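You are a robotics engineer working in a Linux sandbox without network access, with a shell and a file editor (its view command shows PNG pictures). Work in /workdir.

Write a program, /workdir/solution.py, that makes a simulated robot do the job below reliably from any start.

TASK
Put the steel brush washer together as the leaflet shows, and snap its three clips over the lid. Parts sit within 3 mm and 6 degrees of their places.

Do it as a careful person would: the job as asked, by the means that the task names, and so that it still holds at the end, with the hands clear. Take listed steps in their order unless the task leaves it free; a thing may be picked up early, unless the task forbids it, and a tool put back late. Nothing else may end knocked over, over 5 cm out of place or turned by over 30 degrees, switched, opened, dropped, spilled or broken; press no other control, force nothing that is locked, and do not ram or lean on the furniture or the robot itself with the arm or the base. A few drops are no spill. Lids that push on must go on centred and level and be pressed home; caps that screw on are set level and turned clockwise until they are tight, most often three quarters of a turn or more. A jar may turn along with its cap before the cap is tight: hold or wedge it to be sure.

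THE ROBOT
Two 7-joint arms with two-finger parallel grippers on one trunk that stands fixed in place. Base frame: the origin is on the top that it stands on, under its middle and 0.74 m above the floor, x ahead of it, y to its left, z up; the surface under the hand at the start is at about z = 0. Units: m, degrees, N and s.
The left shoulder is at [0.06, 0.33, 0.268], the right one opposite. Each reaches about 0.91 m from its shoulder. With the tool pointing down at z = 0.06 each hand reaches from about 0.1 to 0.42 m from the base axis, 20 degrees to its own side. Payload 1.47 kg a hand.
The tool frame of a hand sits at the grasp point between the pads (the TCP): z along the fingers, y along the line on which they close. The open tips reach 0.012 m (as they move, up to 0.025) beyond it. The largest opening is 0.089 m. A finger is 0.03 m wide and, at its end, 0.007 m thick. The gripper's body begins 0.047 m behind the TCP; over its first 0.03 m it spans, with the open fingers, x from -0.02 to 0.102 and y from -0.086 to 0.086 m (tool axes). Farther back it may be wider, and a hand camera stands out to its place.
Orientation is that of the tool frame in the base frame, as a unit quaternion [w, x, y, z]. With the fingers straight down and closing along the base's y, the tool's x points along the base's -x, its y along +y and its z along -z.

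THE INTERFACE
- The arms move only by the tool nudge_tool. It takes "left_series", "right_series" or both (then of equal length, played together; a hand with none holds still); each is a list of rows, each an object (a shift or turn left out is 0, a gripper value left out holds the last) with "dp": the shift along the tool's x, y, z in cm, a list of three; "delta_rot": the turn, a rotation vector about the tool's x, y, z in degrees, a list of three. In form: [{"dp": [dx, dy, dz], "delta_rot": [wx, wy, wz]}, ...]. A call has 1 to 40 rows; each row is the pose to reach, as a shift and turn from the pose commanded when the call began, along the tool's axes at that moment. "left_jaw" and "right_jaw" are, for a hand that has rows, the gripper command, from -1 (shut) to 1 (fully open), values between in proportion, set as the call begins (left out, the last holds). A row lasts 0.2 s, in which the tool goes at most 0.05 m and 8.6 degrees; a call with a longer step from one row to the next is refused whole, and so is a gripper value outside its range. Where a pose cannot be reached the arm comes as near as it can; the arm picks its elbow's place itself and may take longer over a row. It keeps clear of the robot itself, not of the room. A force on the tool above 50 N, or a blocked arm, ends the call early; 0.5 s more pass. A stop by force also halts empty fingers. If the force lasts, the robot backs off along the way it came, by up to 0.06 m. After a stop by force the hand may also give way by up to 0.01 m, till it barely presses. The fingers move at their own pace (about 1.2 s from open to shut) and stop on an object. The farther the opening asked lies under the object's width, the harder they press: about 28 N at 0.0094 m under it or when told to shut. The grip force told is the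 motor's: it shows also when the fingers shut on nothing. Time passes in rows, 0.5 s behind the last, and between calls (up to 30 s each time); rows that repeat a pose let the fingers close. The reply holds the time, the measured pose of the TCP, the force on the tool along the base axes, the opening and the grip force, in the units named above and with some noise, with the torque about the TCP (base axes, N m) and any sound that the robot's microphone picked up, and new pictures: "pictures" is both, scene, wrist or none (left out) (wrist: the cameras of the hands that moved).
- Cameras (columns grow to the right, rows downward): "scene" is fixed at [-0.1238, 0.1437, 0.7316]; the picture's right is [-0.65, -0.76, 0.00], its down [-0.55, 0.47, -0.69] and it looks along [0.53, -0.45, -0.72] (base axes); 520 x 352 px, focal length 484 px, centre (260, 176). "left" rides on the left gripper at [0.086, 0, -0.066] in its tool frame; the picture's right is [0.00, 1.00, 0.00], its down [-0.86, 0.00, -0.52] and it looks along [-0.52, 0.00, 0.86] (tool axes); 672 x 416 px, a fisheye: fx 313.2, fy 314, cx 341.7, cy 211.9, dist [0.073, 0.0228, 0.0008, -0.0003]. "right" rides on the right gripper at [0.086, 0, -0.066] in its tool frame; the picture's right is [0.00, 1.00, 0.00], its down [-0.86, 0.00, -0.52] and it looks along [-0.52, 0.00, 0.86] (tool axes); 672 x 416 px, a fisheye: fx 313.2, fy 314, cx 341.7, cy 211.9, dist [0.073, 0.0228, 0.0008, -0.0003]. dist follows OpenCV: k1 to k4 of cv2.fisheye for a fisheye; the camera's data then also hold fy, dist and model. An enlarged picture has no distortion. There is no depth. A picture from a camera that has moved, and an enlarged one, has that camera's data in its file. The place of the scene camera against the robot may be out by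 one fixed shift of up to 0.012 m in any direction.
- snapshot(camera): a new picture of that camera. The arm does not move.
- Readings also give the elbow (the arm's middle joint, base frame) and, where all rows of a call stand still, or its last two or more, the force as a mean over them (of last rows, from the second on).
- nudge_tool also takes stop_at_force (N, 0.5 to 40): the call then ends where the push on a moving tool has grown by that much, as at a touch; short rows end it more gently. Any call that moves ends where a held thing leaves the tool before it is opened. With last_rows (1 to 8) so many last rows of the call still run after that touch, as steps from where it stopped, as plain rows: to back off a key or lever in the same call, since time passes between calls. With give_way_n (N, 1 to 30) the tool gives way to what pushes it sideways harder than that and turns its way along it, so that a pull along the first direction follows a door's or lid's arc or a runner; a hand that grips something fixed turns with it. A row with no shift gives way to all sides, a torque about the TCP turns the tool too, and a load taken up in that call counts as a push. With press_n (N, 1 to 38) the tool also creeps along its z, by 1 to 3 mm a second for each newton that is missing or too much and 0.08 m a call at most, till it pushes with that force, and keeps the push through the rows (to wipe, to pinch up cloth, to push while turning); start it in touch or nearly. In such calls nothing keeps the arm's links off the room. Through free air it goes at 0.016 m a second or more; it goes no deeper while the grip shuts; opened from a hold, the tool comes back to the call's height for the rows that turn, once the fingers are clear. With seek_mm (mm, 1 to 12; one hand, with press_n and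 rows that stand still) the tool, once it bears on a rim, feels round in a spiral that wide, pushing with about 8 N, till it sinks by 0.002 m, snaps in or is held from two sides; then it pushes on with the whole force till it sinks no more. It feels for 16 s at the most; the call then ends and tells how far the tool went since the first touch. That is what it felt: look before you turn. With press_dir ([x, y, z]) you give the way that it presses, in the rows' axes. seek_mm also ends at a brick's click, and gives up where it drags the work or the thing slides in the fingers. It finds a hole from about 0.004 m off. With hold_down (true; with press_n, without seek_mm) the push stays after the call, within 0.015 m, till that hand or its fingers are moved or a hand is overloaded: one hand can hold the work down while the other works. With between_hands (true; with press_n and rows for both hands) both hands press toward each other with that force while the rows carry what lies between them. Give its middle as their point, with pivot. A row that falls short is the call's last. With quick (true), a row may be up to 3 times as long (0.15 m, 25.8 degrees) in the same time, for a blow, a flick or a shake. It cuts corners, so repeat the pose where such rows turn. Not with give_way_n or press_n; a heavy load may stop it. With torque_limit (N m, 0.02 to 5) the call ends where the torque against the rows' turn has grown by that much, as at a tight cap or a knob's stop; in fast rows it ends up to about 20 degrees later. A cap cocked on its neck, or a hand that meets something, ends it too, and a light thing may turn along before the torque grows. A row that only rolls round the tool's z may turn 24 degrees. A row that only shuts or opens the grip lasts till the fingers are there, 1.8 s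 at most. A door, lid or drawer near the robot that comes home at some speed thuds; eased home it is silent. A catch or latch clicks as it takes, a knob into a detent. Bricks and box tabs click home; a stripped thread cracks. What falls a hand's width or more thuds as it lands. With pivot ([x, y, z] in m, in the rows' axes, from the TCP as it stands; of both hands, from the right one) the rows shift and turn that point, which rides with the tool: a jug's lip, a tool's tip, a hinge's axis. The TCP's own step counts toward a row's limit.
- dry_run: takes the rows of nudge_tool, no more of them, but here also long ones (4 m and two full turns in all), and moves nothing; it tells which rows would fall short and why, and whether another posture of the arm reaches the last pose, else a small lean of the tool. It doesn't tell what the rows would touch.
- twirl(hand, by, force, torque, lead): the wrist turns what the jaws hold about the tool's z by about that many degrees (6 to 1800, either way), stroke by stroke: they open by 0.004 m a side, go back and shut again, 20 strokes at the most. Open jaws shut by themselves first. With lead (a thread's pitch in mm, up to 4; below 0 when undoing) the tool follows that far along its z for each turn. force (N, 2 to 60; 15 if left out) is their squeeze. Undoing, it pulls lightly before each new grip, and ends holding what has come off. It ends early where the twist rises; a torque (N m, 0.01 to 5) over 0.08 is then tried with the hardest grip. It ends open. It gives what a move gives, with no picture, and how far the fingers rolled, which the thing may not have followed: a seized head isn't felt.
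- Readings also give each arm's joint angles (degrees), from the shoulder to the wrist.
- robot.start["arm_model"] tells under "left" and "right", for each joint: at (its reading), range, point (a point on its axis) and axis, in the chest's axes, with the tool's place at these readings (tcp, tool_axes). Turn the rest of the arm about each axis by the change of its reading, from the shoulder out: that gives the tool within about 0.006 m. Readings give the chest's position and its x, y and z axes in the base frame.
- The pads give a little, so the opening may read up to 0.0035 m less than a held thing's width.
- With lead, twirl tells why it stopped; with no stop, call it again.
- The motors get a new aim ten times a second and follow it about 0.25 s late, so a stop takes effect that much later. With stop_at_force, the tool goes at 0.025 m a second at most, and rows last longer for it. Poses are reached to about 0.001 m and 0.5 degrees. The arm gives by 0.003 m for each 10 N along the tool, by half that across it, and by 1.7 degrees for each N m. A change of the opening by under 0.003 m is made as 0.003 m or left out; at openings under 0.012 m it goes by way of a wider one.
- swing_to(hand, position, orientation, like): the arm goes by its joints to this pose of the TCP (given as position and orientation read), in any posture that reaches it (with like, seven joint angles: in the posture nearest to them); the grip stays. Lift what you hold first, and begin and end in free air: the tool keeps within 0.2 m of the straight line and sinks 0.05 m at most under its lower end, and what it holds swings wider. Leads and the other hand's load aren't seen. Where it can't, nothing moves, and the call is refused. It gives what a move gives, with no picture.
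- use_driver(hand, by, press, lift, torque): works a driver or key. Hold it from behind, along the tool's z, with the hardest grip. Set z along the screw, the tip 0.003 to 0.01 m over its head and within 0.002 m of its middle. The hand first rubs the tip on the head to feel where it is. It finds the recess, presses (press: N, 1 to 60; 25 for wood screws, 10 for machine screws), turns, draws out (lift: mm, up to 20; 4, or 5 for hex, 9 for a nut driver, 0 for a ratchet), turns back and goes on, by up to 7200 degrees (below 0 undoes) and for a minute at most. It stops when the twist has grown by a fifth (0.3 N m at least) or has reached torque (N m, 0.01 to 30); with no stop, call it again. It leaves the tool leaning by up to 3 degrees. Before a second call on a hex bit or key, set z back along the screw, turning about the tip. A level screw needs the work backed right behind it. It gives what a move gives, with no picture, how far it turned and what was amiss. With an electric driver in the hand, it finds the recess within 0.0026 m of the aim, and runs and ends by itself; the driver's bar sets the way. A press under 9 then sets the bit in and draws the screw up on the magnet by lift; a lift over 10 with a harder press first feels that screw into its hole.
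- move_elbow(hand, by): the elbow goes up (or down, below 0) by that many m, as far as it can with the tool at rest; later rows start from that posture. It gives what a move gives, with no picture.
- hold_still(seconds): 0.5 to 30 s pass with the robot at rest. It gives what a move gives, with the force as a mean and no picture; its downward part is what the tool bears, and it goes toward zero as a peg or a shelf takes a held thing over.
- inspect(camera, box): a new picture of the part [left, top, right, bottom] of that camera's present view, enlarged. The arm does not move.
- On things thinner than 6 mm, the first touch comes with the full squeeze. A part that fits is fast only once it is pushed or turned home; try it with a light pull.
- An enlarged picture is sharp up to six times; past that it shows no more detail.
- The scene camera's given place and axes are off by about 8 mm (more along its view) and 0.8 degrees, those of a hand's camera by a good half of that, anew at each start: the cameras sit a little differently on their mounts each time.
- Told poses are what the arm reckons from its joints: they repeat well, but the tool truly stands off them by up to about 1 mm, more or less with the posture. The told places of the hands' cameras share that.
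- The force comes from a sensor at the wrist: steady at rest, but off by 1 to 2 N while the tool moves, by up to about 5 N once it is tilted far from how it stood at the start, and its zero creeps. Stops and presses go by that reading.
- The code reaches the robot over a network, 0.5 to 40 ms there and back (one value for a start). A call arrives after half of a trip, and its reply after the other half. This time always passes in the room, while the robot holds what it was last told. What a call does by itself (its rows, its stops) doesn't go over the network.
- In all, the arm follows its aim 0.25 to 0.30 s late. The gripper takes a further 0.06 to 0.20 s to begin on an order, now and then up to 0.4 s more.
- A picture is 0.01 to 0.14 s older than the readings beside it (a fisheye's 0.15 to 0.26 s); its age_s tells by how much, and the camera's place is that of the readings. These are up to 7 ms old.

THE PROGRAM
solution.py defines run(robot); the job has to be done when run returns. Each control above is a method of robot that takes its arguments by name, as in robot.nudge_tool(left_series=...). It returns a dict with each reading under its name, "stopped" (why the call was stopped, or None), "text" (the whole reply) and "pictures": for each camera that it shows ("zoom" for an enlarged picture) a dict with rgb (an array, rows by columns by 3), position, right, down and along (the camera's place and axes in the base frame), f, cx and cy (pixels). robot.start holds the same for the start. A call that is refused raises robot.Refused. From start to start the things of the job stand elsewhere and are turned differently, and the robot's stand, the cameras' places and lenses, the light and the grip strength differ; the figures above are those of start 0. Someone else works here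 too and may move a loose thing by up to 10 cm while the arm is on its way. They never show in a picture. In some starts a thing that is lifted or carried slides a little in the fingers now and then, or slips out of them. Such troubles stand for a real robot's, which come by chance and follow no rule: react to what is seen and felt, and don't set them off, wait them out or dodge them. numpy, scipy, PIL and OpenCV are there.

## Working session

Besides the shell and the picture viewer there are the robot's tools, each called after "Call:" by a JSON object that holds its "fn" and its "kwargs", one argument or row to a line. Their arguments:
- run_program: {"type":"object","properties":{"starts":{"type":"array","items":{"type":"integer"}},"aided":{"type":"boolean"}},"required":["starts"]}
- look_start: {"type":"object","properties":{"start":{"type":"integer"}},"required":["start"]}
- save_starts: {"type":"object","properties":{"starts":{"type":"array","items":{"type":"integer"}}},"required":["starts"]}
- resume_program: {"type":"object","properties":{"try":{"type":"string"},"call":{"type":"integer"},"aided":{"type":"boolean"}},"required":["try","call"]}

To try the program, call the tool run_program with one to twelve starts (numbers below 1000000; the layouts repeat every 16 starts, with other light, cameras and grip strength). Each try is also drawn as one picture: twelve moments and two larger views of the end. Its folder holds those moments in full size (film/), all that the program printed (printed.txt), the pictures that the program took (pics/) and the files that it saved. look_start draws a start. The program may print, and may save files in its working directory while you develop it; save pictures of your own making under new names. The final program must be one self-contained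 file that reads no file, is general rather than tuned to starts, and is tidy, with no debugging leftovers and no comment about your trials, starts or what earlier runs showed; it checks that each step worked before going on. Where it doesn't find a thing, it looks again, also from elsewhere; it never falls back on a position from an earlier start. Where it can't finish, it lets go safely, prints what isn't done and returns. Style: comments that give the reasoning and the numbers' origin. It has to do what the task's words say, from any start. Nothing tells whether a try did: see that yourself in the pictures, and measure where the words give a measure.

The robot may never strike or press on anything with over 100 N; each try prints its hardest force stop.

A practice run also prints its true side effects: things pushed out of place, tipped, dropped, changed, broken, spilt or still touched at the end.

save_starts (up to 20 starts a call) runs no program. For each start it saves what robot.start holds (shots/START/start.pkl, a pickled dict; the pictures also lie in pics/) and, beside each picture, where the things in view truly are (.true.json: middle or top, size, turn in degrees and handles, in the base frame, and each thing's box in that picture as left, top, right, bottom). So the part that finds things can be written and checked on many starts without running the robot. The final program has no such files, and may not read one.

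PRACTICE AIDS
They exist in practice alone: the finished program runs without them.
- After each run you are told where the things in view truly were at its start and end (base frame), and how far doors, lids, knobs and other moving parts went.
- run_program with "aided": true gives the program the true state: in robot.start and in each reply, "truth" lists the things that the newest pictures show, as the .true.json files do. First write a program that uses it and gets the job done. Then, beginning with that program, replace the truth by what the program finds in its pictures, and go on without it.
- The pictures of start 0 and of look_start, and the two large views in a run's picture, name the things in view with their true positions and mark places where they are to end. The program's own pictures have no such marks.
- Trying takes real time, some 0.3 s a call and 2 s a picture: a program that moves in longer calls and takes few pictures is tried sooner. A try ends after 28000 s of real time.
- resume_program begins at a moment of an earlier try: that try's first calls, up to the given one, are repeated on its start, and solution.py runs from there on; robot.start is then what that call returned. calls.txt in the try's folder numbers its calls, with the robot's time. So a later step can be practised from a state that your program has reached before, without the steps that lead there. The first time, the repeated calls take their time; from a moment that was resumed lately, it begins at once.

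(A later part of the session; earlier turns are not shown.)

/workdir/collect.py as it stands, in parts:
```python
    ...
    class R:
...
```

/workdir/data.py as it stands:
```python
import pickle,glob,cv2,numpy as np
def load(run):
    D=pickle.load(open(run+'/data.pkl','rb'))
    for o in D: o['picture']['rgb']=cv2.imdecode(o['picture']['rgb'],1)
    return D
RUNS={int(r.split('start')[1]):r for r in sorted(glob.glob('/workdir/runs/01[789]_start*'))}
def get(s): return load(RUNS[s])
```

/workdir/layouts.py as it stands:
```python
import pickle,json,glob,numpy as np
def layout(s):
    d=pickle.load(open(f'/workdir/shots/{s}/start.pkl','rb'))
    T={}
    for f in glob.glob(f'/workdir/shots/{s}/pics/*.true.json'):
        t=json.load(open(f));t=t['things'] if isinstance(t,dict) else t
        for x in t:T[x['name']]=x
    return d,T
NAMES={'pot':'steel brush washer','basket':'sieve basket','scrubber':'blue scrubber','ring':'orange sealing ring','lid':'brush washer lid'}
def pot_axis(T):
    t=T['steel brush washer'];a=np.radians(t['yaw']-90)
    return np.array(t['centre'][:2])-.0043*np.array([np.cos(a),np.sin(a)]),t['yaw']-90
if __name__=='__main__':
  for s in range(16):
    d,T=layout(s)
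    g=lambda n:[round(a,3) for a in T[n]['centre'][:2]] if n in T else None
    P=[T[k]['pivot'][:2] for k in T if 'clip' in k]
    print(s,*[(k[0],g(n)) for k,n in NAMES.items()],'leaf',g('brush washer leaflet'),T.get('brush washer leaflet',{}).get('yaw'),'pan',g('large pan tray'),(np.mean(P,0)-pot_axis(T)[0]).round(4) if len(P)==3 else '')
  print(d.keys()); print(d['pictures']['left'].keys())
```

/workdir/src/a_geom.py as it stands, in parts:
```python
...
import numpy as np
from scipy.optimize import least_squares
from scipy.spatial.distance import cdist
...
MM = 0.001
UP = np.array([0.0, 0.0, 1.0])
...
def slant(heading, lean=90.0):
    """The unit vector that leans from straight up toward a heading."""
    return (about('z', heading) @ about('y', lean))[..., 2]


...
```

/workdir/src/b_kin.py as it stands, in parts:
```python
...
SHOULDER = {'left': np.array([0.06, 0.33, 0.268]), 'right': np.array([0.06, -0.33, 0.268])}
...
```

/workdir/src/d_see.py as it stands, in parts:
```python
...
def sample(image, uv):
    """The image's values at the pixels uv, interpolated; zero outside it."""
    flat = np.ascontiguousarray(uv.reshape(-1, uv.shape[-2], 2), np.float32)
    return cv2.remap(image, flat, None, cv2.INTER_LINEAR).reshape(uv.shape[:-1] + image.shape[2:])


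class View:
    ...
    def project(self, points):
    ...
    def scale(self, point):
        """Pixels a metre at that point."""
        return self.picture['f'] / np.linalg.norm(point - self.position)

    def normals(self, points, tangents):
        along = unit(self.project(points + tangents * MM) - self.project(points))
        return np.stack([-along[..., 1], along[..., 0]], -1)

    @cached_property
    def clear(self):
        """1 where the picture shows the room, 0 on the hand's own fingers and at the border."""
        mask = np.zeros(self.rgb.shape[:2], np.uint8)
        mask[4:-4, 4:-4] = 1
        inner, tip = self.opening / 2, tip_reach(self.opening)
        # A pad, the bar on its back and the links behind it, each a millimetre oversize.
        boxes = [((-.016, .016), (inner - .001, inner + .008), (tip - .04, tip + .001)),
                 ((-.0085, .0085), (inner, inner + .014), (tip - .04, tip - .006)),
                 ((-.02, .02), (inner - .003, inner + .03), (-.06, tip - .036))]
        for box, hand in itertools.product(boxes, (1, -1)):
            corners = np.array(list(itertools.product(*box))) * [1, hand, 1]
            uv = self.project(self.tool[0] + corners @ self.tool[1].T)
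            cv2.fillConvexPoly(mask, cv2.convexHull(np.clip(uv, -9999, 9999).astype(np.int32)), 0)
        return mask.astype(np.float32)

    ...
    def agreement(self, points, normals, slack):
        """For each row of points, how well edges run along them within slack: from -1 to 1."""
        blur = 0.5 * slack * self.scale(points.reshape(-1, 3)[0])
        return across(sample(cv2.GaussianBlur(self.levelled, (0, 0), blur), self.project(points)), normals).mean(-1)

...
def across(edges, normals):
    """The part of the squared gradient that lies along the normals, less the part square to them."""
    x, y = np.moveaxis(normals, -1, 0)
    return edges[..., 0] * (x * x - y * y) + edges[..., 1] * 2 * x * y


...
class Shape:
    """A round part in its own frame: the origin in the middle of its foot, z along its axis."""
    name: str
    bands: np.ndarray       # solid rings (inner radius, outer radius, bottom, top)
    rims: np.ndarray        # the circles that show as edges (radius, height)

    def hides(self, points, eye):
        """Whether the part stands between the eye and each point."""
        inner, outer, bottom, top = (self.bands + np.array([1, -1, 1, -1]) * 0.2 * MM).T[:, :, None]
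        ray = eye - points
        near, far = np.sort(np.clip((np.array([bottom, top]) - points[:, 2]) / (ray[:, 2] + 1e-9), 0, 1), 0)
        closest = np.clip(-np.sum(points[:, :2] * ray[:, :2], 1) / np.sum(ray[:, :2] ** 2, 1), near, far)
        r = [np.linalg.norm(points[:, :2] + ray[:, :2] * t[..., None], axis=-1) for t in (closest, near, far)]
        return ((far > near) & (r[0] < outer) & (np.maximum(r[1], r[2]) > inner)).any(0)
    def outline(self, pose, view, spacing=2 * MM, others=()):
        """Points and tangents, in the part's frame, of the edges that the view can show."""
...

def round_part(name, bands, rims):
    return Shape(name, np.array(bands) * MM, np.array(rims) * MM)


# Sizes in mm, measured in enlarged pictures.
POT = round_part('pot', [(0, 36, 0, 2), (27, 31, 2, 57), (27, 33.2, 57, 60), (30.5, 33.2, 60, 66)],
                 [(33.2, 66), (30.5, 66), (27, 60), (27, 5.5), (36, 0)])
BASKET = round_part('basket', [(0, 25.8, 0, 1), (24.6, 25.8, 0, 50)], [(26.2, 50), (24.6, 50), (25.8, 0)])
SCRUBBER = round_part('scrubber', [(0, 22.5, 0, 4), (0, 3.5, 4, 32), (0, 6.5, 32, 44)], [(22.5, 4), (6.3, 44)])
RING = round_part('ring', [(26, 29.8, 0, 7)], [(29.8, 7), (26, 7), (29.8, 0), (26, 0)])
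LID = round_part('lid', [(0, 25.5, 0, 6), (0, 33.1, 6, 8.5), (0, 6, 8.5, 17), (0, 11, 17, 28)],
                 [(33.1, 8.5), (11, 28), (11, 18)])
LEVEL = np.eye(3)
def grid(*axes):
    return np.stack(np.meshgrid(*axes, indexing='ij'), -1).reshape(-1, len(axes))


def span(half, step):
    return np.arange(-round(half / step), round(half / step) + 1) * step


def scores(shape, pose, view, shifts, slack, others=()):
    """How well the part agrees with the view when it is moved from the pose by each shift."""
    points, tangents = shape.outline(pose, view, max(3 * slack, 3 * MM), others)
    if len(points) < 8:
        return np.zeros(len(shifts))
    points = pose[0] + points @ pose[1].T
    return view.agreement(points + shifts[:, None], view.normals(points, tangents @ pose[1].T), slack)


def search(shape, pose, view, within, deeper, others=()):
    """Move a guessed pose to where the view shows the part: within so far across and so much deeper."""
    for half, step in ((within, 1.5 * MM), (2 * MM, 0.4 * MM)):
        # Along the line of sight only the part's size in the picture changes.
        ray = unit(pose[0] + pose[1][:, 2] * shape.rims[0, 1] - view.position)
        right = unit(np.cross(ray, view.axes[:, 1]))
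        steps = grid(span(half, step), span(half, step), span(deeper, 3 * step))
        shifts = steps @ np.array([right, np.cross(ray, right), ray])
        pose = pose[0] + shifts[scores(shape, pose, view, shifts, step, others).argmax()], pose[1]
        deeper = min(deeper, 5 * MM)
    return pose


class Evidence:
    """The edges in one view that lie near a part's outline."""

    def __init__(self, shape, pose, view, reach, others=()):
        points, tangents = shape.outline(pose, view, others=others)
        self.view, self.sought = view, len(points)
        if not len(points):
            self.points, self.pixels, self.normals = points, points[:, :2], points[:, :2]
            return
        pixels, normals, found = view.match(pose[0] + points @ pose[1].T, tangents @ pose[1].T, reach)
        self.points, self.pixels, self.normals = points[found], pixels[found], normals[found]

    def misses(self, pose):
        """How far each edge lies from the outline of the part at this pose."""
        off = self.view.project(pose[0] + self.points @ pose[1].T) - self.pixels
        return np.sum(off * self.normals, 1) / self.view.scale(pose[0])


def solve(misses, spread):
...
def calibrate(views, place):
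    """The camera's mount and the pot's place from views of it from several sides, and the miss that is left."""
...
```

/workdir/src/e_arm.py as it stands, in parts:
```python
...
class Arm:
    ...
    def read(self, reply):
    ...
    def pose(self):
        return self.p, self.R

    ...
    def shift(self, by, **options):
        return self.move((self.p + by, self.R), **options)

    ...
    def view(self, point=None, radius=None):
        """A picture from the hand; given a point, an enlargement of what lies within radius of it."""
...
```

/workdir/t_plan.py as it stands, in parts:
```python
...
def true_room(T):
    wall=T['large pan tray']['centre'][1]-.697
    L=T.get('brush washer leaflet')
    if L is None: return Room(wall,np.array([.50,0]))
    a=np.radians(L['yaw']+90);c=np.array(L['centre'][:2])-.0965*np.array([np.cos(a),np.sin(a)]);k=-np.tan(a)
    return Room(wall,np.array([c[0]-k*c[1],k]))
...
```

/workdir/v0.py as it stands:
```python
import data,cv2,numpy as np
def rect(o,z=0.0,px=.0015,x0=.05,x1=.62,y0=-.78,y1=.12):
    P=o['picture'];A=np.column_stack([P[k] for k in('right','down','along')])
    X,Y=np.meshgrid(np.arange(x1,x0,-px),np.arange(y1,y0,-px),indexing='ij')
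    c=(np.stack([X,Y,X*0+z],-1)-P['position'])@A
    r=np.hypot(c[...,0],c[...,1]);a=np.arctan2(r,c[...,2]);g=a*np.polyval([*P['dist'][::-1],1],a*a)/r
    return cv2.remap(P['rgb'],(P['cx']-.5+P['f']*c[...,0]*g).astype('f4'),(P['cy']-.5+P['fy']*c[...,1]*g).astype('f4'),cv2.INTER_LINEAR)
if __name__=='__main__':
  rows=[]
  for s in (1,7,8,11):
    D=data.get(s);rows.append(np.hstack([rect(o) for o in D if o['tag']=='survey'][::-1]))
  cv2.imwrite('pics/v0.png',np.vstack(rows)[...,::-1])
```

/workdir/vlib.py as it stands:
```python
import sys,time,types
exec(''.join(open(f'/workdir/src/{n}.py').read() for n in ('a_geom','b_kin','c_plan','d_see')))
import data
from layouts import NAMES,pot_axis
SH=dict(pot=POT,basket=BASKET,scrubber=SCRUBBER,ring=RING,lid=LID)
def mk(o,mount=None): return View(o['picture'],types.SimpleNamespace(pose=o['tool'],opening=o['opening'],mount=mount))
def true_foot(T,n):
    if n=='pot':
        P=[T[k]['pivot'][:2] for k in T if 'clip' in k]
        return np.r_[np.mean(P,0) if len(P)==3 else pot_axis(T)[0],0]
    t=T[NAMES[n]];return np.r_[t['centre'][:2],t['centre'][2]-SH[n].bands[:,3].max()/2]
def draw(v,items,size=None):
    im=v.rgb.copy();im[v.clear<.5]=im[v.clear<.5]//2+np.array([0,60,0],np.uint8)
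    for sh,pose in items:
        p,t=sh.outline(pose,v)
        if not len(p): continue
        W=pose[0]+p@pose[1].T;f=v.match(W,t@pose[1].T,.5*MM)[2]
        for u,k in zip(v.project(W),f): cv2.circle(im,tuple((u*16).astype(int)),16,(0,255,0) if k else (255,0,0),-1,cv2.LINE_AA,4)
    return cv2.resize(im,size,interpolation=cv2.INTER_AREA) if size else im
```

```bash
cd /workdir && export OMP_NUM_THREADS=1 OPENBLAS_NUM_THREADS=1 && cat > v4.py <<'E'
from vlib import *
np.set_printoptions(precision=2,suppress=True,linewidth=200)
rs=np.arange(30,37,.25);acc=[]
for s in range(0,16,2):
    D=data.get(s);T=D[-1]['truth'];O=[o for o in D if o['tag']=='pot'];V=[mk(o) for o in O];P=true_foot(T,'pot')
    m,p,left=calibrate(V,P)
    for v in V:
        d=v.position-p;a=np.degrees(np.arctan2(d[1],d[0]))+np.arange(-40,40,2)
        acc.append([across(sample(v.edges,v.project(p+r*MM*slant(a))),v.normals(p+r*MM*slant(a),slant(a+90))).mean()**.5 for r in rs])
print(np.c_[rs,np.nanmean(acc,0)].T)
E
python v4.py 2>/dev/null
```

```text
[[30.   30.25 30.5  30.75 31.   31.25 31.5  31.75 32.   32.25 32.5  32.75 33.   33.25 33.5  33.75 34.   34.25 34.5  34.75 35.   35.25 35.5  35.75 36.   36.25 36.5  36.75]
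 [ 9.5   8.6   7.84  7.4   7.12  7.55  7.78  7.31  7.17  6.87  6.37  6.24  5.72  5.14  5.23  5.96  6.82  6.    4.63  4.03  3.46  3.46  4.18  4.8   4.61  3.67  3.56  3.65]]
```

```bash
cd /workdir && export OMP_NUM_THREADS=1 OPENBLAS_NUM_THREADS=1 && sed -i 's/(0, 36, 0, 2), (27, 31, 2, 57)/(0, 34, 0, 4), (27, 31, 4, 57)/; s/(27, 5.5), (36, 0)\]/(27, 5.5), (34, 0)]/; s/(11, 28), (11, 18)\]/(10.7, 28), (11, 18)]/; s/(0, 11, 17, 28)/(0, 10.8, 17, 28)/' src/d_see.py && cat > v5.py <<'E'
from vlib import *
from scipy.ndimage import maximum_filter
np.set_printoptions(precision=2,suppress=True,linewidth=200)
def smap(shape,view,z,xs,ys):
    out=np.zeros((len(xs),len(ys)));n=12
    for i in range(0,len(xs),n):
        for j in range(0,len(ys),n):
            G=grid(xs[i:i+n],ys[j:j+n],[z]);c=G.mean(0)
            out[i:i+n,j:j+n]=scores(shape,(c,LEVEL),view,G-c,.0022).reshape(len(xs[i:i+n]),-1)
    return out
xs=np.arange(.08,.55,.0025);ys=np.arange(-.68,.08,.0025)
for s in map(int,sys.argv[1:]):
    t0=time.time();D=data.get(s);T=D[-1]['truth'];V=[mk(o) for o in D if o['tag']=='survey']
    for o in D: T={**T,**o['truth']}
    out=''
    for n,sh in SH.items():
        M=[smap(sh,v,.012 if n=='ring' else .002,xs,ys) for v in V];F=true_foot(T,n)
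        S=sum(maximum_filter(m,5) for m in M)/2
        d=np.hypot(xs[:,None]-F[0],ys-F[1]);k=np.unravel_index(np.where(d>.03,S,-1).argmax(),S.shape)
        who=[m for m in SH if np.hypot(*(true_foot(T,m)[:2]-[xs[k[0]],ys[k[1]]]))<.04]
        out+='| %s %.2f(%.2f %.2f) vs %.2f %s'%(n[0],S[d<.012].max(),*[m[d<.012].max() for m in M],S[k],who[0][0] if who else '%.2f,%.2f'%(xs[k[0]],ys[k[1]]))
    print(s,out,'t%.0f'%(time.time()-t0),flush=True)
E
python v5.py 0 1 2 3 4 5 6 7 > /tmp/a.txt & python v5.py 8 9 10 11 12 13 14 15 > /tmp/b.txt; wait; cat /tmp/a.txt /tmp/b.txt
```

```text
0 | p 0.70(0.74 0.66) vs 0.45 0.53,-0.18| b 0.60(0.67 0.52) vs 0.70 0.52,-0.18| s 0.67(0.71 0.63) vs 0.36 l| r 0.85(0.86 0.85) vs 0.51 b| l 0.77(0.83 0.70) vs 0.54 r t9
1 | p 0.64(0.66 0.62) vs 0.41 r| b 0.50(0.61 0.39) vs 0.64 r| s 0.56(0.52 0.61) vs 0.45 0.09,-0.32| r 0.82(0.82 0.81) vs 0.46 p| l 0.66(0.79 0.53) vs 0.45 r t9
2 | p 0.69(0.72 0.67) vs 0.39 0.09,-0.32| b 0.58(0.70 0.47) vs 0.58 r| s 0.70(0.78 0.62) vs 0.54 0.10,-0.32| r 0.86(0.87 0.85) vs 0.48 p| l 0.77(0.80 0.74) vs 0.54 r t9
3 | p 0.63(0.68 0.58) vs 0.47 0.51,-0.30| b 0.62(0.58 0.67) vs 0.53 r| s 0.67(0.70 0.64) vs 0.53 0.10,-0.32| r 0.80(0.82 0.77) vs 0.59 0.50,-0.30| l 0.51(0.60 0.42) vs 0.60 0.50,-0.30 t11
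4 | p 0.72(0.73 0.71) vs 0.46 0.10,-0.34| b 0.68(0.72 0.64) vs 0.63 p| s 0.63(0.78 0.49) vs 0.37 l| r 0.87(0.85 0.88) vs 0.53 p| l 0.74(0.76 0.71) vs 0.56 0.09,-0.32 t10
5 | p 0.73(0.74 0.72) vs 0.49 0.10,-0.34| b 0.68(0.72 0.64) vs 0.65 r| s 0.77(0.77 0.77) vs 0.34 l| r 0.84(0.85 0.83) vs 0.55 p| l 0.74(0.81 0.67) vs 0.53 0.09,-0.35 t11
6 | p 0.70(0.70 0.70) vs 0.40 0.09,-0.34| b 0.61(0.78 0.44) vs 0.65 r| s 0.69(0.76 0.62) vs 0.54 0.09,-0.32| r 0.86(0.87 0.85) vs 0.47 b| l 0.84(0.91 0.77) vs 0.57 r t9
7 | p 0.71(0.75 0.68) vs 0.45 0.52,-0.41| b 0.53(0.52 0.54) vs 0.67 r| s 0.67(0.68 0.63) vs 0.51 0.09,-0.32| r 0.79(0.80 0.68) vs 0.51 p| l 0.84(0.89 0.79) vs 0.59 r t9
8 | p 0.69(0.73 0.64) vs 0.47 0.08,-0.33| b 0.59(0.65 0.53) vs 0.62 r| s 0.35(0.14 0.55) vs 0.57 0.10,-0.32| r 0.86(0.88 0.85) vs 0.46 0.10,-0.32| l 0.81(0.85 0.77) vs 0.53 0.09,-0.32 t9
9 | p 0.67(0.66 0.68) vs 0.46 0.09,-0.32| b 0.68(0.72 0.64) vs 0.57 p| s 0.65(0.65 0.65) vs 0.32 0.49,-0.37| r 0.82(0.83 0.81) vs 0.55 b| l 0.69(0.69 0.68) vs 0.51 0.09,-0.32 t9
10 | p 0.62(0.68 0.57) vs 0.57 0.53,-0.30| b 0.65(0.63 0.68) vs 0.56 r| s 0.60(0.61 0.58) vs 0.58 0.51,-0.28| r 0.74(0.74 0.73) vs 0.55 0.52,-0.30| l 0.63(0.68 0.59) vs 0.57 0.52,-0.29 t10
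11 | p 0.65(0.67 0.63) vs 0.47 0.10,-0.34| b 0.45(0.46 0.44) vs 0.60 r| s 0.62(0.64 0.61) vs 0.58 0.10,-0.33| r 0.82(0.87 0.78) vs 0.65 0.51,-0.31| l 0.90(0.91 0.89) vs 0.54 0.09,-0.35 t11
12 | p 0.70(0.72 0.68) vs 0.43 0.09,-0.33| b 0.52(0.58 0.46) vs 0.58 p| s 0.75(0.71 0.79) vs 0.54 0.10,-0.32| r 0.84(0.84 0.83) vs 0.46 0.10,-0.32| l 0.83(0.88 0.79) vs 0.56 r t10
13 | p 0.59(0.63 0.55) vs 0.38 0.09,-0.34| b 0.68(0.71 0.65) vs 0.61 r| s 0.54(0.60 0.48) vs 0.48 0.10,-0.32| r 0.77(0.80 0.73) vs 0.45 b| l 0.82(0.88 0.77) vs 0.44 0.09,-0.32 t10
14 | p 0.64(0.68 0.59) vs 0.44 0.09,-0.34| b 0.78(0.74 0.81) vs 0.60 r| s 0.59(0.54 0.64) vs 0.55 0.10,-0.32| r 0.86(0.88 0.84) vs 0.55 b| l 0.86(0.90 0.82) vs 0.51 0.09,-0.34 t10
15 | p 0.58(0.59 0.58) vs 0.38 0.09,-0.33| b 0.64(0.66 0.63) vs 0.55 p| s 0.69(0.76 0.62) vs 0.49 0.10,-0.32| r 0.82(0.84 0.80) vs 0.52 p| l 0.78(0.80 0.76) vs 0.50 0.09,-0.32 t9
```

```bash
cd /workdir && export OMP_NUM_THREADS=1 OPENBLAS_NUM_THREADS=1 && cat > v6.py <<'E'
from vlib import *
from t_plan import true_room
np.set_printoptions(precision=3,suppress=True,linewidth=200)
def steps(view,middles,headings,half):
    along=slant(headings)[:,None];pts=middles[:,None]+along*np.linspace(-half,half,31)[:,None];side=slant(headings+90)[:,None]*.003
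    rgb=cv2.GaussianBlur(view.rgb.astype('f4'),(0,0),1)
    a,b=[view.project(pts+s*side) for s in(1,-1)]
    d=(sample(rgb,a)-sample(rgb,b))*(sample(view.clear,a)*sample(view.clear,b))[...,None]
    return np.linalg.norm(np.median(d,1),axis=-1)
for s in range(16):
    D=data.get(s);T={}
    for o in D: T={**T,**o['truth']}
    V=[mk(o) for o in D if o['tag']=='survey'];R=true_room(T)
    ys=np.arange(-.42,-.9,-.002);G=grid(ys,[-1,0,1]);S=steps(V[0],np.c_[G[:,0]*0+.27,G[:,0],G[:,0]*0],G[:,1],.2).reshape(len(ys),-1).max(1)
    near=abs(ys-R.wall)<.02
    o='%d wall %.3f found %.3f s %.1f nearer %.1f beyond %.1f'%(s,R.wall,ys[S.argmax()],S[near].max(),S[ys>R.wall+.02].max(),S[ys<R.wall-.02].max())
    xs=np.arange(.40,.62,.002);G=grid(xs,np.arange(-.5,-.1,.05),np.arange(-8,8.1,1))
    S=np.max([steps(v,np.c_[G[:,:2],G[:,0]*0],G[:,2]+90,.19) for v in V],0)
    off=G[:,0]-(R.card[0]+R.card[1]*G[:,1]);k=S.argmax();ang=G[:,2]+np.degrees(np.arctan(R.card[1]))
    o+=' | card best off %.3f ang %.0f s %.1f; true %.1f nearer %.1f'%(off[k],ang[k],S[k],S[abs(off)<.012].max(),S[off<-.02].max())
    print(o)
E
python v6.py
```

```text
0 wall -0.550 found -0.544 s 34.9 nearer 9.3 beyond 1.8 | card best off 0.000 ang 0 s 80.2; true 80.2 nearer 10.3
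1 wall -0.600 found -0.600 s 32.1 nearer 5.9 beyond 2.7 | card best off 0.005 ang 0 s 67.9; true 67.9 nearer 9.3
2 wall -0.500 found -0.494 s 58.2 nearer 12.8 beyond 3.3 | card best off -0.015 ang -2 s 10.4; true 9.3 nearer 8.6
3 wall -0.650 found -0.648 s 24.3 nearer 5.3 beyond 2.1 | card best off -0.001 ang 0 s 74.9; true 74.9 nearer 9.4
4 wall -0.500 found -0.500 s 35.9 nearer 5.8 beyond 2.2 | card best off 0.004 ang 0 s 77.3; true 77.3 nearer 24.0
5 wall -0.500 found -0.498 s 39.3 nearer 5.2 beyond 2.2 | card best off 0.007 ang -0 s 20.4; true 20.4 nearer 13.3
6 wall -0.500 found -0.500 s 33.5 nearer 4.5 beyond 2.0 | card best off -0.007 ang 0 s 66.9; true 66.9 nearer 14.5
7 wall -0.700 found -0.714 s 28.7 nearer 5.3 beyond 17.7 | card best off 0.004 ang -1 s 89.2; true 89.2 nearer 7.2
8 wall -0.500 found -0.496 s 50.5 nearer 10.1 beyond 2.5 | card best off 0.000 ang 0 s 61.3; true 61.3 nearer 28.6
9 wall -0.500 found -0.490 s 37.1 nearer 12.8 beyond 2.5 | card best off -0.004 ang 0 s 85.5; true 85.5 nearer 11.8
10 wall -0.600 found -0.600 s 27.6 nearer 13.6 beyond 2.5 | card best off 0.002 ang -1 s 84.2; true 84.2 nearer 7.6
11 wall -0.600 found -0.606 s 32.2 nearer 22.7 beyond 6.4 | card best off 0.009 ang -1 s 77.5; true 77.5 nearer 7.1
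12 wall -0.600 found -0.600 s 33.7 nearer 7.0 beyond 2.1 | card best off 0.005 ang -1 s 15.9; true 15.9 nearer 13.3
13 wall -0.500 found -0.502 s 49.0 nearer 7.8 beyond 3.2 | card best off 0.008 ang -1 s 84.1; true 84.1 nearer 18.9
14 wall -0.500 found -0.496 s 60.3 nearer 9.3 beyond 2.6 | card best off -0.103 ang -2 s 17.8; true 9.6 nearer 17.8
15 wall -0.550 found -0.550 s 36.2 nearer 6.7 beyond 2.6 | card best off -0.011 ang 3 s 7.2; true 7.2 nearer 6.1
```

```bash
cd /workdir && export OMP_NUM_THREADS=1 OPENBLAS_NUM_THREADS=1 && python - <<'E'
import data,cv2,numpy as np
from v0 import rect
rows=[]
for s in (2,14,15,12):
    D=data.get(s);rows.append(np.hstack([rect(o,x0=.38,x1=.66,px=.001,y0=-.62,y1=.08) for o in D if o['tag']=='survey'][::-1]))
cv2.imwrite('pics/v0.png',np.vstack(rows)[...,::-1])
E
```

```text
(no output)
```

View /workdir/pics/v0.png

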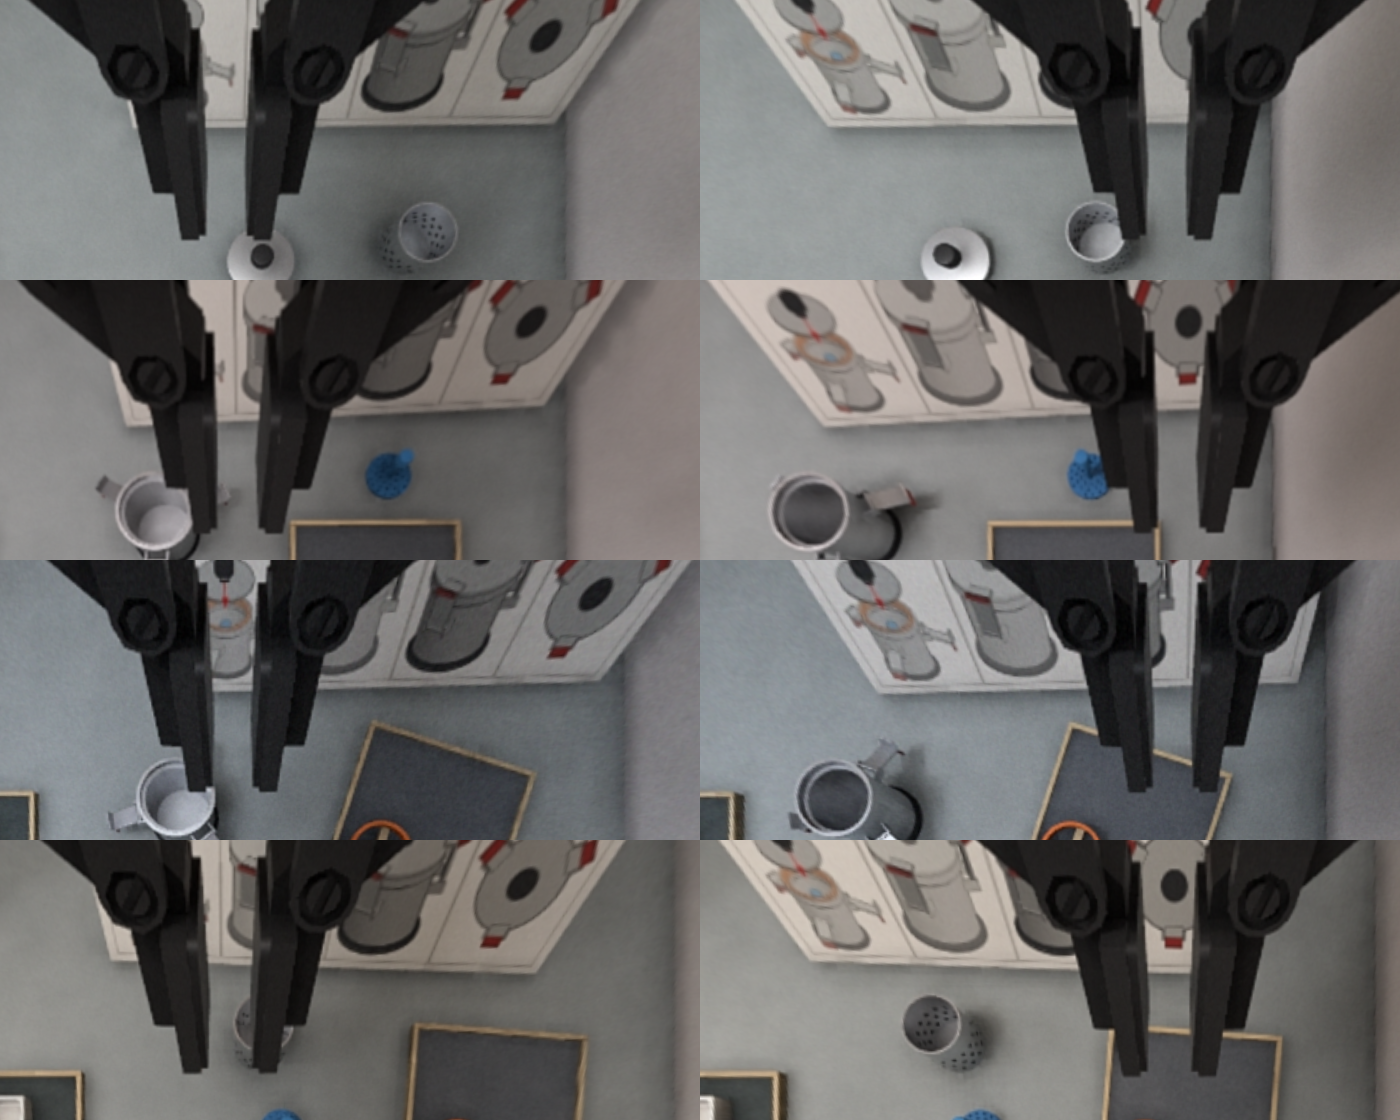

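```bash
cd /workdir && export OMP_NUM_THREADS=1 OPENBLAS_NUM_THREADS=1 && python - <<'E'
s=open('src/d_see.py').read()
s=s.replace('''    @cached_property
    def levelled(self):''','''    @cached_property
    def warmth(self):
        """Red against blue: about 0 for steel, 0.3 for wood, 0.65 for orange and -0.5 for blue."""
        red, _, blue = cv2.split(cv2.blur(self.rgb.astype(np.float32), (3, 3)))
        return (red - blue) / (red + blue + 10)

    @cached_property
    def levelled(self):''')
s=s.replace('''    rims: np.ndarray        # the circles that show as edges (radius, height)
''','''    rims: np.ndarray        # the circles that show as edges (radius, height), the plainest first
    warmth: float           # its colour just inside the first rim
''')
s=s.replace('''def round_part(name, bands, rims):
    return Shape(name, np.array(bands) * MM, np.array(rims) * MM)''','''def round_part(name, bands, rims, warmth=0.0):
    return Shape(name, np.array(bands) * MM, np.array(rims) * MM, warmth)''')
s=s.replace("[(22.5, 4), (6.3, 44)])","[(22.5, 4), (6.3, 44)], -0.5)").replace("(29.8, 0), (26, 0)])","(29.8, 0), (26, 0)], 0.6)")
a=s.index("def scores(");b=s.index("def search(")
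s=s[:a]+'''def scores(shape, pose, view, shifts, slack, others=()):
    """How well the part agrees with the view when it is moved from the pose by each shift."""
    points, tangents = shape.outline(pose, view, max(3 * slack, 3 * MM), others)
    if len(points) < 8:
        return np.zeros(len(shifts))
    radius, height = shape.rims[0]
    top = (radius - 1.8 * MM) * slant(np.arange(0, 360, 30)) + height * UP
    points, top = pose[0] + points @ pose[1].T, pose[0] + top @ pose[1].T
    # The third of the top that suits best gives the colour, as the rest may be hidden.
    tint = np.sort(np.abs(sample(view.warmth, view.project(top + shifts[:, None])) - shape.warmth), 1)[:, 4]
    edges = view.agreement(points + shifts[:, None], view.normals(points, tangents @ pose[1].T), slack)
    return edges * np.exp(-(tint / 0.35) ** 4)


def sightings(shape, views, xs, ys, allowed):
    """Places on the table where wide views seem to show the part upright: (score, point), best first."""
    places = grid(xs, ys, [0.012 if shape is RING else 0.002])
    # An outline serves for a patch of 3 cm.
    patch = np.unique(places[:, :2] // 0.03, axis=0, return_inverse=True)[1].ravel()
    each = np.zeros((len(views), len(places)))
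    for k in np.unique(patch[allowed(places)]):
        here = places[patch == k]
        for score, view in zip(each, views):
            score[patch == k] = scores(shape, (here.mean(0), LEVEL), view, here - here.mean(0), 2.2 * MM)
    # Views may disagree by a centimetre, and the fingers may hide the part in one of them.
    widened = np.array([maximum_filter(score.reshape(len(xs), -1), 5).ravel() for score in each])
    score = (widened.max(0) + widened.mean(0)) / 2 + 0.01 * each.sum(0)
    score, found = np.where(allowed(places), score, 0), []
    while score.max() > 0.25 and len(found) < 5:
        found.append((score.max(), places[score.argmax()]))
        score[np.linalg.norm(places - found[-1][1], axis=1) < 0.025] = 0
    return found


def straight_edge(views, lines, half):
    """Of lines on the table (x, y, heading), the one along which the colour steps most, and that step."""
    points = np.c_[lines[:, :2], np.zeros(len(lines))][:, None] + slant(lines[:, 2:]) * span(half, half / 15)[:, None]
    best = np.zeros(len(lines))
    for view in views:
        a, b = (view.project(points + way * 3 * MM * slant(lines[:, 2:] + 90)) for way in (1, -1))
        rgb = cv2.GaussianBlur(view.rgb.astype(np.float32), (0, 0), 1)
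        hidden = sample(view.clear, a) * sample(view.clear, b) < 1
        # The median passes over a tray's edge, which runs along less than half of a line.
        step = np.ma.median(np.ma.array(sample(rgb, a) - sample(rgb, b), mask=np.repeat(hidden, 3)), 1)
        best = np.maximum(best, np.linalg.norm(step.filled(0), axis=1) * np.minimum(2 * (1 - hidden.mean(1)), 1) ** 2)
    return lines[best.argmax()], best.max()


'''+s[b:]
open('src/d_see.py','w').write(s)
s=open('src/a_geom.py').read()
s=s.replace("from scipy.optimize","from scipy.ndimage import maximum_filter\nfrom scipy.optimize")
open('src/a_geom.py','w').write(s)
E
cat > v6.py <<'E'
from vlib import *
from t_plan import true_room
np.set_printoptions(precision=3,suppress=True,linewidth=200)
for s in map(int,sys.argv[1:]):
    D=data.get(s);T={};t0=time.time()
    for o in D: T={**T,**o['truth']}
    V=[mk(o) for o in D if o['tag']=='survey'];R=true_room(T)
    w,ws=straight_edge(V[:1],grid([.27],np.arange(-.9,-.42,.002),[-1,0,1]),.2)
    c,cs=straight_edge(V,grid(np.arange(.42,.6,.002),np.arange(-.5,-.1,.05),np.arange(82,99)),.2)
    k=1/np.tan(np.radians(c[2]));card=np.array([c[0]-k*c[1],k])
    o='%d wall %.0f s%.0f card %.0f %.0f s%.0f '%(s,(w[1]-R.wall)*1e3,ws,(card-R.card)@[1,-.1]*1e3,(card-R.card)@[1,-.5]*1e3,cs)
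    taken=[]
    def allowed(P):
        ok=(P[:,1]>w[1]+.015)&(P[:,0]<card[0]+card[1]*P[:,1]-.015)&(np.linalg.norm(P[:,:2]-SHOULDER['right'][:2],axis=1)>.09)
        for t in taken: ok&=np.linalg.norm((P-t)[:,:2],axis=1)>.045
        return ok
    for n in('ring','scrubber','pot','lid','basket'):
        f=sightings(SH[n],V,np.arange(.08,.55,.0025),np.arange(-.7,.08,.0025),allowed);taken.append(f[0][1])
        o+='| %s e%.0f %.2f/%.2f '%(n[0],np.linalg.norm((f[0][1]-true_foot(T,n))[:2])*1e3,f[0][0],f[1][0] if len(f)>1 else 0)
    print(o,'t%.0f'%(time.time()-t0),flush=True)
E
python v6.py 0 1 2 3 4 5 6 7 > /tmp/a.txt & python v6.py 8 9 10 11 12 13 14 15 > /tmp/b.txt; wait; cat /tmp/a.txt /tmp/b.txt
```

```text
0 wall 6 s35 card 0 0 s87 | r e8 0.86/0.00 | s e8 0.62/0.00 | p e9 0.73/0.37 | l e5 0.82/0.45 | b e7 0.64/0.42  t8
1 wall 0 s33 card 5 5 s88 | r e2 0.82/0.00 | s e1 0.60/0.00 | p e1 0.66/0.29 | l e1 0.74/0.36 | b e1 0.59/0.36  t9
2 wall 6 s61 card 8 8 s79 | r e5 0.85/0.00 | s e6 0.72/0.00 | p e3 0.72/0.39 | l e4 0.79/0.43 | b e233 0.49/0.47  t8
3 wall 2 s24 card 1 1 s82 | r e2 0.81/0.00 | s e6 0.62/0.00 | p e3 0.67/0.35 | l e5 0.57/0.33 | b e7 0.66/0.51  t9
4 wall 0 s36 card 4 4 s82 | r e4 0.88/0.00 | s e5 0.72/0.00 | p e4 0.73/0.33 | l e2 0.77/0.46 | b e5 0.71/0.36  t8
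5 wall 2 s40 card 11 11 s70 | r e8 0.84/0.00 | s e6 0.75/0.00 | p e7 0.74/0.50 | l e7 0.81/0.44 | b e8 0.71/0.37  t8
6 wall 0 s35 card -7 -7 s73 | r e6 0.86/0.00 | s e8 0.67/0.00 | p e9 0.72/0.42 | l e7 0.89/0.42 | b e8 0.71/0.35  t9
7 wall -14 s29 card 10 3 s92 | r e11 0.80/0.00 | s e9 0.69/0.00 | p e3 0.73/0.46 | l e5 0.87/0.48 | b e10 0.51/0.45  t11
8 wall 2 s52 card 0 0 s86 | r e2 0.87/0.00 | s e4 0.40/0.00 | p e2 0.72/0.32 | l e1 0.84/0.45 | b e6 0.63/0.55  t8
9 wall 12 s38 card -3 -3 s89 | r e5 0.81/0.00 | s e5 0.64/0.00 | p e6 0.68/0.34 | l e10 0.69/0.48 | b e1 0.72/0.36  t7
10 wall 144 s40 card 3 -4 s87 | r e4 0.74/0.00 | s e1 0.54/0.00 | p e3 0.67/0.34 | l e482 0.44/0.35 | b e4 0.70/0.33  t7
11 wall -6 s33 card 12 5 s87 | r e6 0.85/0.00 | s e4 0.64/0.00 | p e11 0.67/0.36 | l e6 0.92/0.46 | b e6 0.40/0.37  t9
12 wall 0 s34 card 5 5 s93 | r e2 0.84/0.00 | s e4 0.68/0.00 | p e5 0.72/0.32 | l e5 0.87/0.42 | b e2 0.52/0.38  t10
13 wall -2 s52 card 9 9 s96 | r e4 0.78/0.00 | s e3 0.56/0.00 | p e5 0.61/0.32 | l e4 0.86/0.43 | b e5 0.71/0.45  t8
14 wall 4 s60 card -1 -1 s84 | r e2 0.87/0.00 | s e4 0.61/0.00 | p e6 0.67/0.45 | l e2 0.89/0.45 | b e4 0.80/0.39  t8
15 wall 0 s37 card 0 7 s68 | r e6 0.80/0.00 | s e9 0.71/0.00 | p e6 0.65/0.28 | l e6 0.80/0.45 | b e8 0.66/0.34  t9
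```

```bash
cd /workdir && cat e12.py; echo ------; cat e14.py; ls runs/012_start2/pics | head -30; ls runs | tail -30 | tr '\n' ' '
```

```text
EZ=np.array([0,0,1.])
def run(robot):
    A=Arm(robot,'right');A.show()
    pot=np.array([0.2888,-0.0608]);az=163.9
    a=np.radians(az);er=np.array([np.cos(a),np.sin(a),0]);et=np.cross(EZ,er)
    R0=Rz(az-90)@DOWN
    print(R0.round(2),et)
    T=np.array([*pot,.068])+er*.038
    xh=R0[:,0]
    for tl,dist,h in ((45,.15,.075),):
        R=R0@Ry(-tl)
        if (R@[1,0,0])[2]>0: R=R0@Ry(tl)
        cam=T+xh*dist;cam[2]=h
        p=cam-R@CAM_T
        print(p,R.round(2))
        try: swing(A,p+EZ*.06,R)
        except robot.Refused as e: print(e);A.go(p+EZ*.06,R)
        o=A.go(p,R,pictures='wrist',hold=3,stop_at_force=10);A.show()
        zoom(robot,o,'right',T,0.028)
        zoom(robot,o,'right',T-er*.025-EZ*.015,0.055)
------
EZ=np.array([0,0,1.])
def paddle(pot,az,lam,r,h,depth,flip):
    # back of the shut fingers passes through (r,h); tips reach depth beyond it
    a=np.radians(az);er=np.array([np.cos(a),np.sin(a),0])
    u=lambda d: er*np.sin(np.radians(d))+EZ*np.cos(np.radians(d))
    z=-u(lam);n=u(lam+90);y=n*flip;R=np.stack([np.cross(y,z),y,z],1)
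    return np.array([*pot,h])+er*r+n*.007-z*(tip(0)-depth),R
def run(robot):
    A=Arm(robot,'right');B=Arm(robot,'left');A.show();B.show()
    pot=np.array([0.2888,-0.0608]);az=163.9
    A.go(jaw=-1,hold=6);B.go(jaw=-1,hold=6)
    fa=lambda r:paddle(pot,az+180,15,r,.0625,0,FA)
    fb=lambda r:paddle(pot,az,15,r,.073,.0045,FB)
    for FA in (1,-1):
        p,R=fa(.037)
        try: swing(A,p+EZ*.08,R);break
        except robot.Refused as e: print(e)
    A.go(p);trim(A,p);A.show('back')
    for FB in (1,-1):
        p,R=fb(.06)
        try: swing(B,p+EZ*.08,R);break
        except robot.Refused as e: print(e)
    B.go(p);trim(B,p);o=B.go(pictures='both');B.show('push');tr(o,'second','steel')
    da,db=A.p-fa(.037)[0],B.p-fb(.06)[0]
    T=np.array([*pot,.07])+np.array([np.cos(np.radians(az)),np.sin(np.radians(az)),0])*.05
    for k,d in enumerate(np.arange(0,.03,.0015)):
        ra=[(fa(.0332-d)[0]+da,A.R)]*3;rb=[(fb(.0515-d)[0]+db,B.R)]*3
        o=robot.nudge_tool(right_series=A.fmt(ra),left_series=B.fmt(rb),pictures='wrist');A.p=ra[0][0];B.p=rb[0][0];A.last=B.last=o
        print('d %.4f'%d,o['left_position'],o['left_contact_force'],o['right_position'],o['right_contact_force'],Rot.from_matrix(B.R.T@quat2R(o['left_orientation'])).as_rotvec(degrees=True).round(1),Rot.from_matrix(A.R.T@quat2R(o['right_orientation'])).as_rotvec(degrees=True).round(1));snd(o);tr(o,'second','steel')
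        if k%4==0: zoom(robot,o,'left',T,.03)
        t=truth(o)
        if o['stopped'] or t.get('second toggle clip',{}).get('now',9)<1: break
    zoom(robot,o,'left',T,.03)
    ra=[(fa(.04)[0]+da,A.R)]*3;rb=[(fb(.06)[0]+db,B.R)]*3
    o=robot.nudge_tool(right_series=A.fmt(ra),left_series=B.fmt(rb),pictures='both');tr(o,'second','steel','lid');snd(o)
    zoom(robot,o,'left',T,.03)
084_right.json
084_right.png
091_right.json
091_right.png
092_right.json
092_right.png
093_right.json
093_right.png
095_right.json
095_right.png
098_right.json
098_right.png
099_right.json
099_right.png
101_right.json
101_right.png
102_right.json
102_right.png
106_right.json
106_right.png
107_right.json
107_right.png
108_right.json
108_right.png
109_right.json
109_right.png
111_right.json
111_right.png
112_right.json
112_right.png
003_start0 004_start0 005_start2 006_start2 007_start7 008_start7 009_start2 010_start2 011_start2 012_start2 013_start2 014_start2 015_start2 016_start2 017_start0 017_start3 018_start1 018_start2 018_start4 018_start5 018_start6 018_start7 018_start8 019_start10 019_start11 019_start12 019_start13 019_start14 019_start15 019_start9 
```

```bash
cd /workdir && cat e11.py; echo; grep -v '^$' runs/012_start2/printed.txt | cut -c1-200 | tail -30; ls runs/015_start2/pics | head; cat runs/012_start2/pics/095_right.json | head -c 900
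```

```text
EZ=np.array([0,0,1.])
def clip_pose(pot,az,flip,th,lam,thm):
    a=np.radians(az);er=np.array([np.cos(a),np.sin(a),0]);et=np.cross(EZ,er)
    u=lambda d: er*np.sin(np.radians(d))+EZ*np.cos(np.radians(d))
    piv=np.array([*pot,.042])+er*.039
    z=-u(lam);y=flip*et;R=np.stack([np.cross(y,z),y,z],1)
    p=piv+.0285*u(th)+.012*u(lam+90)+(tip(.014)-.008)*u(lam)
    return p,R
def run(robot):
    A=Arm(robot,'right');A.show()
    pot=np.array([0.2908,-0.0600]);az=163.9;flip=1
    th0,l0,l1=13.5,5,-7
    p,R=clip_pose(pot,az,flip,th0,l0,0)
    A.go(p+[0,0,.03],R);A.go(p,R,step=.02);trim(A,p);o=A.go(pictures='wrist');A.show('around');tr(o,'second')
    o=A.go(jaw=jaw(.012),hold=5);A.show('grip')
    d=A.p-p
    for l in (2,-1,-4,-7):
        p,R=clip_pose(pot,az,flip,th0+l-l0,l,0)
        o=A.go(p+d,R,hold=3,pictures='wrist');A.show('turned');print(o['right_moment']);tr(o,'second','steel','lid')
    o=A.go(jaw=jaw(.03),hold=5,pictures='wrist');A.show('open');tr(o,'second','steel')
    o=A.go(A.p+[0,0,.06],jaw=1,pictures='wrist');tr(o,'second','steel','lid')
    a=np.radians(az);er=np.array([np.cos(a),np.sin(a),0])
    R=Rz(az-90)@DOWN
    p=np.array([*pot,0])+er*.0097
    A.go(p+EZ*.13,R);A.show()
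    A.go(p+EZ*.095);trim(A,p+EZ*.095);o=A.go(pictures='wrist');tr(o,'second','steel')
    o=A.go(p+EZ*.074,stop_at_force=4,pictures='wrist');A.show('down');tr(o,'second','steel')
    for w in (.084,.08,.076,.07,.06,0):
        o=A.go(jaw=jaw(w),hold=4,pictures='wrist');A.show('pinch');tr(o,'second','steel','lid')
    o=A.go(jaw=1,hold=4,pictures='wrist');A.show('open');tr(o,'second','steel','lid')
    o=A.go(p+EZ*.14,pictures='both');tr(o,'second','steel','lid')

open 128.8 [0.2332, -0.0418, 0.0786] F [-0.2, -0.1, -0.1] w 0.0305 0.1 [83, 29, -47, 122, -136, -56, -156]
    steel brush washer [0.294, -0.057, 0.033] 134.0 0 [0.0, 0.066] 
    second toggle clip [0.24, -0.045, 0.054]    50.9
around 132.1 [0.2229, -0.0395, 0.0753] F [0.1, 0.1, -0.1] w 0.0305 0.0 [134, 35, -72, 127, -157, -39, -115]
    second toggle clip [0.24, -0.045, 0.054]    50.9
grip 134.5 [0.2229, -0.0394, 0.0753] F [-0.1, -0.1, 0.0] w 0.0159 16.8 [134, 35, -72, 127, -157, -39, -115]
    steel brush washer [0.293, -0.057, 0.033] 134.0 0 [0.0, 0.066] 
    second toggle clip [0.24, -0.045, 0.054]    50.9
turned 136.5 [0.2285, -0.0411, 0.0804] F [-0.9, 1.6, 1.6] w 0.0159 17.3 [122, 28, -67, 127, -155, -40, -124]
[-0.02, -0.04, 0.05]
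    steel brush washer [0.294, -0.058, 0.033] 134.0 0 [0.0, 0.066] 
    second toggle clip [0.242, -0.046, 0.057]    41.7
turned 138.5 [0.2357, -0.0434, 0.0849] F [-0.4, 0.4, 3.6] w 0.0159 17.4 [106, 24, -59, 125, -149, -45, -137]
[-0.05, -0.08, 0.0]
    steel brush washer [0.294, -0.058, 0.033] 134.0 0 [0.0, 0.066] 
    second toggle clip [0.245, -0.047, 0.059]    32.2
turned 140.5 [0.2428, -0.0455, 0.088] F [-0.3, -0.9, 2.6] w 0.0159 17.7 [91, 26, -52, 122, -142, -53, -149]
[0.03, -0.05, -0.05]
    steel brush washer [0.294, -0.058, 0.033] 134.0 0 [0.0, 0.066] 
    second toggle clip [0.248, -0.048, 0.06]    23.0
turned 142.5 [0.2506, -0.0475, 0.0894] F [-0.9, -1.4, 4.2] w 0.0159 17.4 [79, 31, -47, 119, -136, -62, -159]
[0.03, -0.04, -0.06]
    steel brush washer [0.294, -0.058, 0.033] 134.0 0 [0.0, 0.066] 
    second toggle clip [0.251, -0.048, 0.061]    13.3
open 145.1 [0.2506, -0.0476, 0.0894] F [-0.1, -0.1, -0.1] w 0.0305 0.1 [79, 31, -47, 119, -136, -62, -159]
    steel brush washer [0.294, -0.058, 0.033] 134.0 0 [0.0, 0.066] 
    second toggle clip [0.251, -0.048, 0.061]    13.5
    steel brush washer [0.294, -0.058, 0.033] 134.0 0 [0.0, 0.066] 
    brush washer lid [0.291, -0.06, 0.075] -161.0 0 [0.06, 0.09] 
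    second toggle clip [0.251, -0.048, 0.061]    13.5
146_right.json
146_right.png
146_scene.json
146_scene.png
157_left.json
157_left.png
157_scene.json
157_scene.png
158_left.json
158_left.png
{"position": [0.3244, -0.0679, 0.1029], "right": [-0.2762, -0.9611, 0.0016], "down": [-0.6407, 0.1853, 0.7452], "along": [-0.7165, 0.2048, -0.6669], "f": 313.2, "cx": 341.7, "cy": 211.9, "fy": 314.0, "dist": [0.073, 0.0228, 0.0008, -0.0003], "model": "fisheye", "age_s": 0.231}
```

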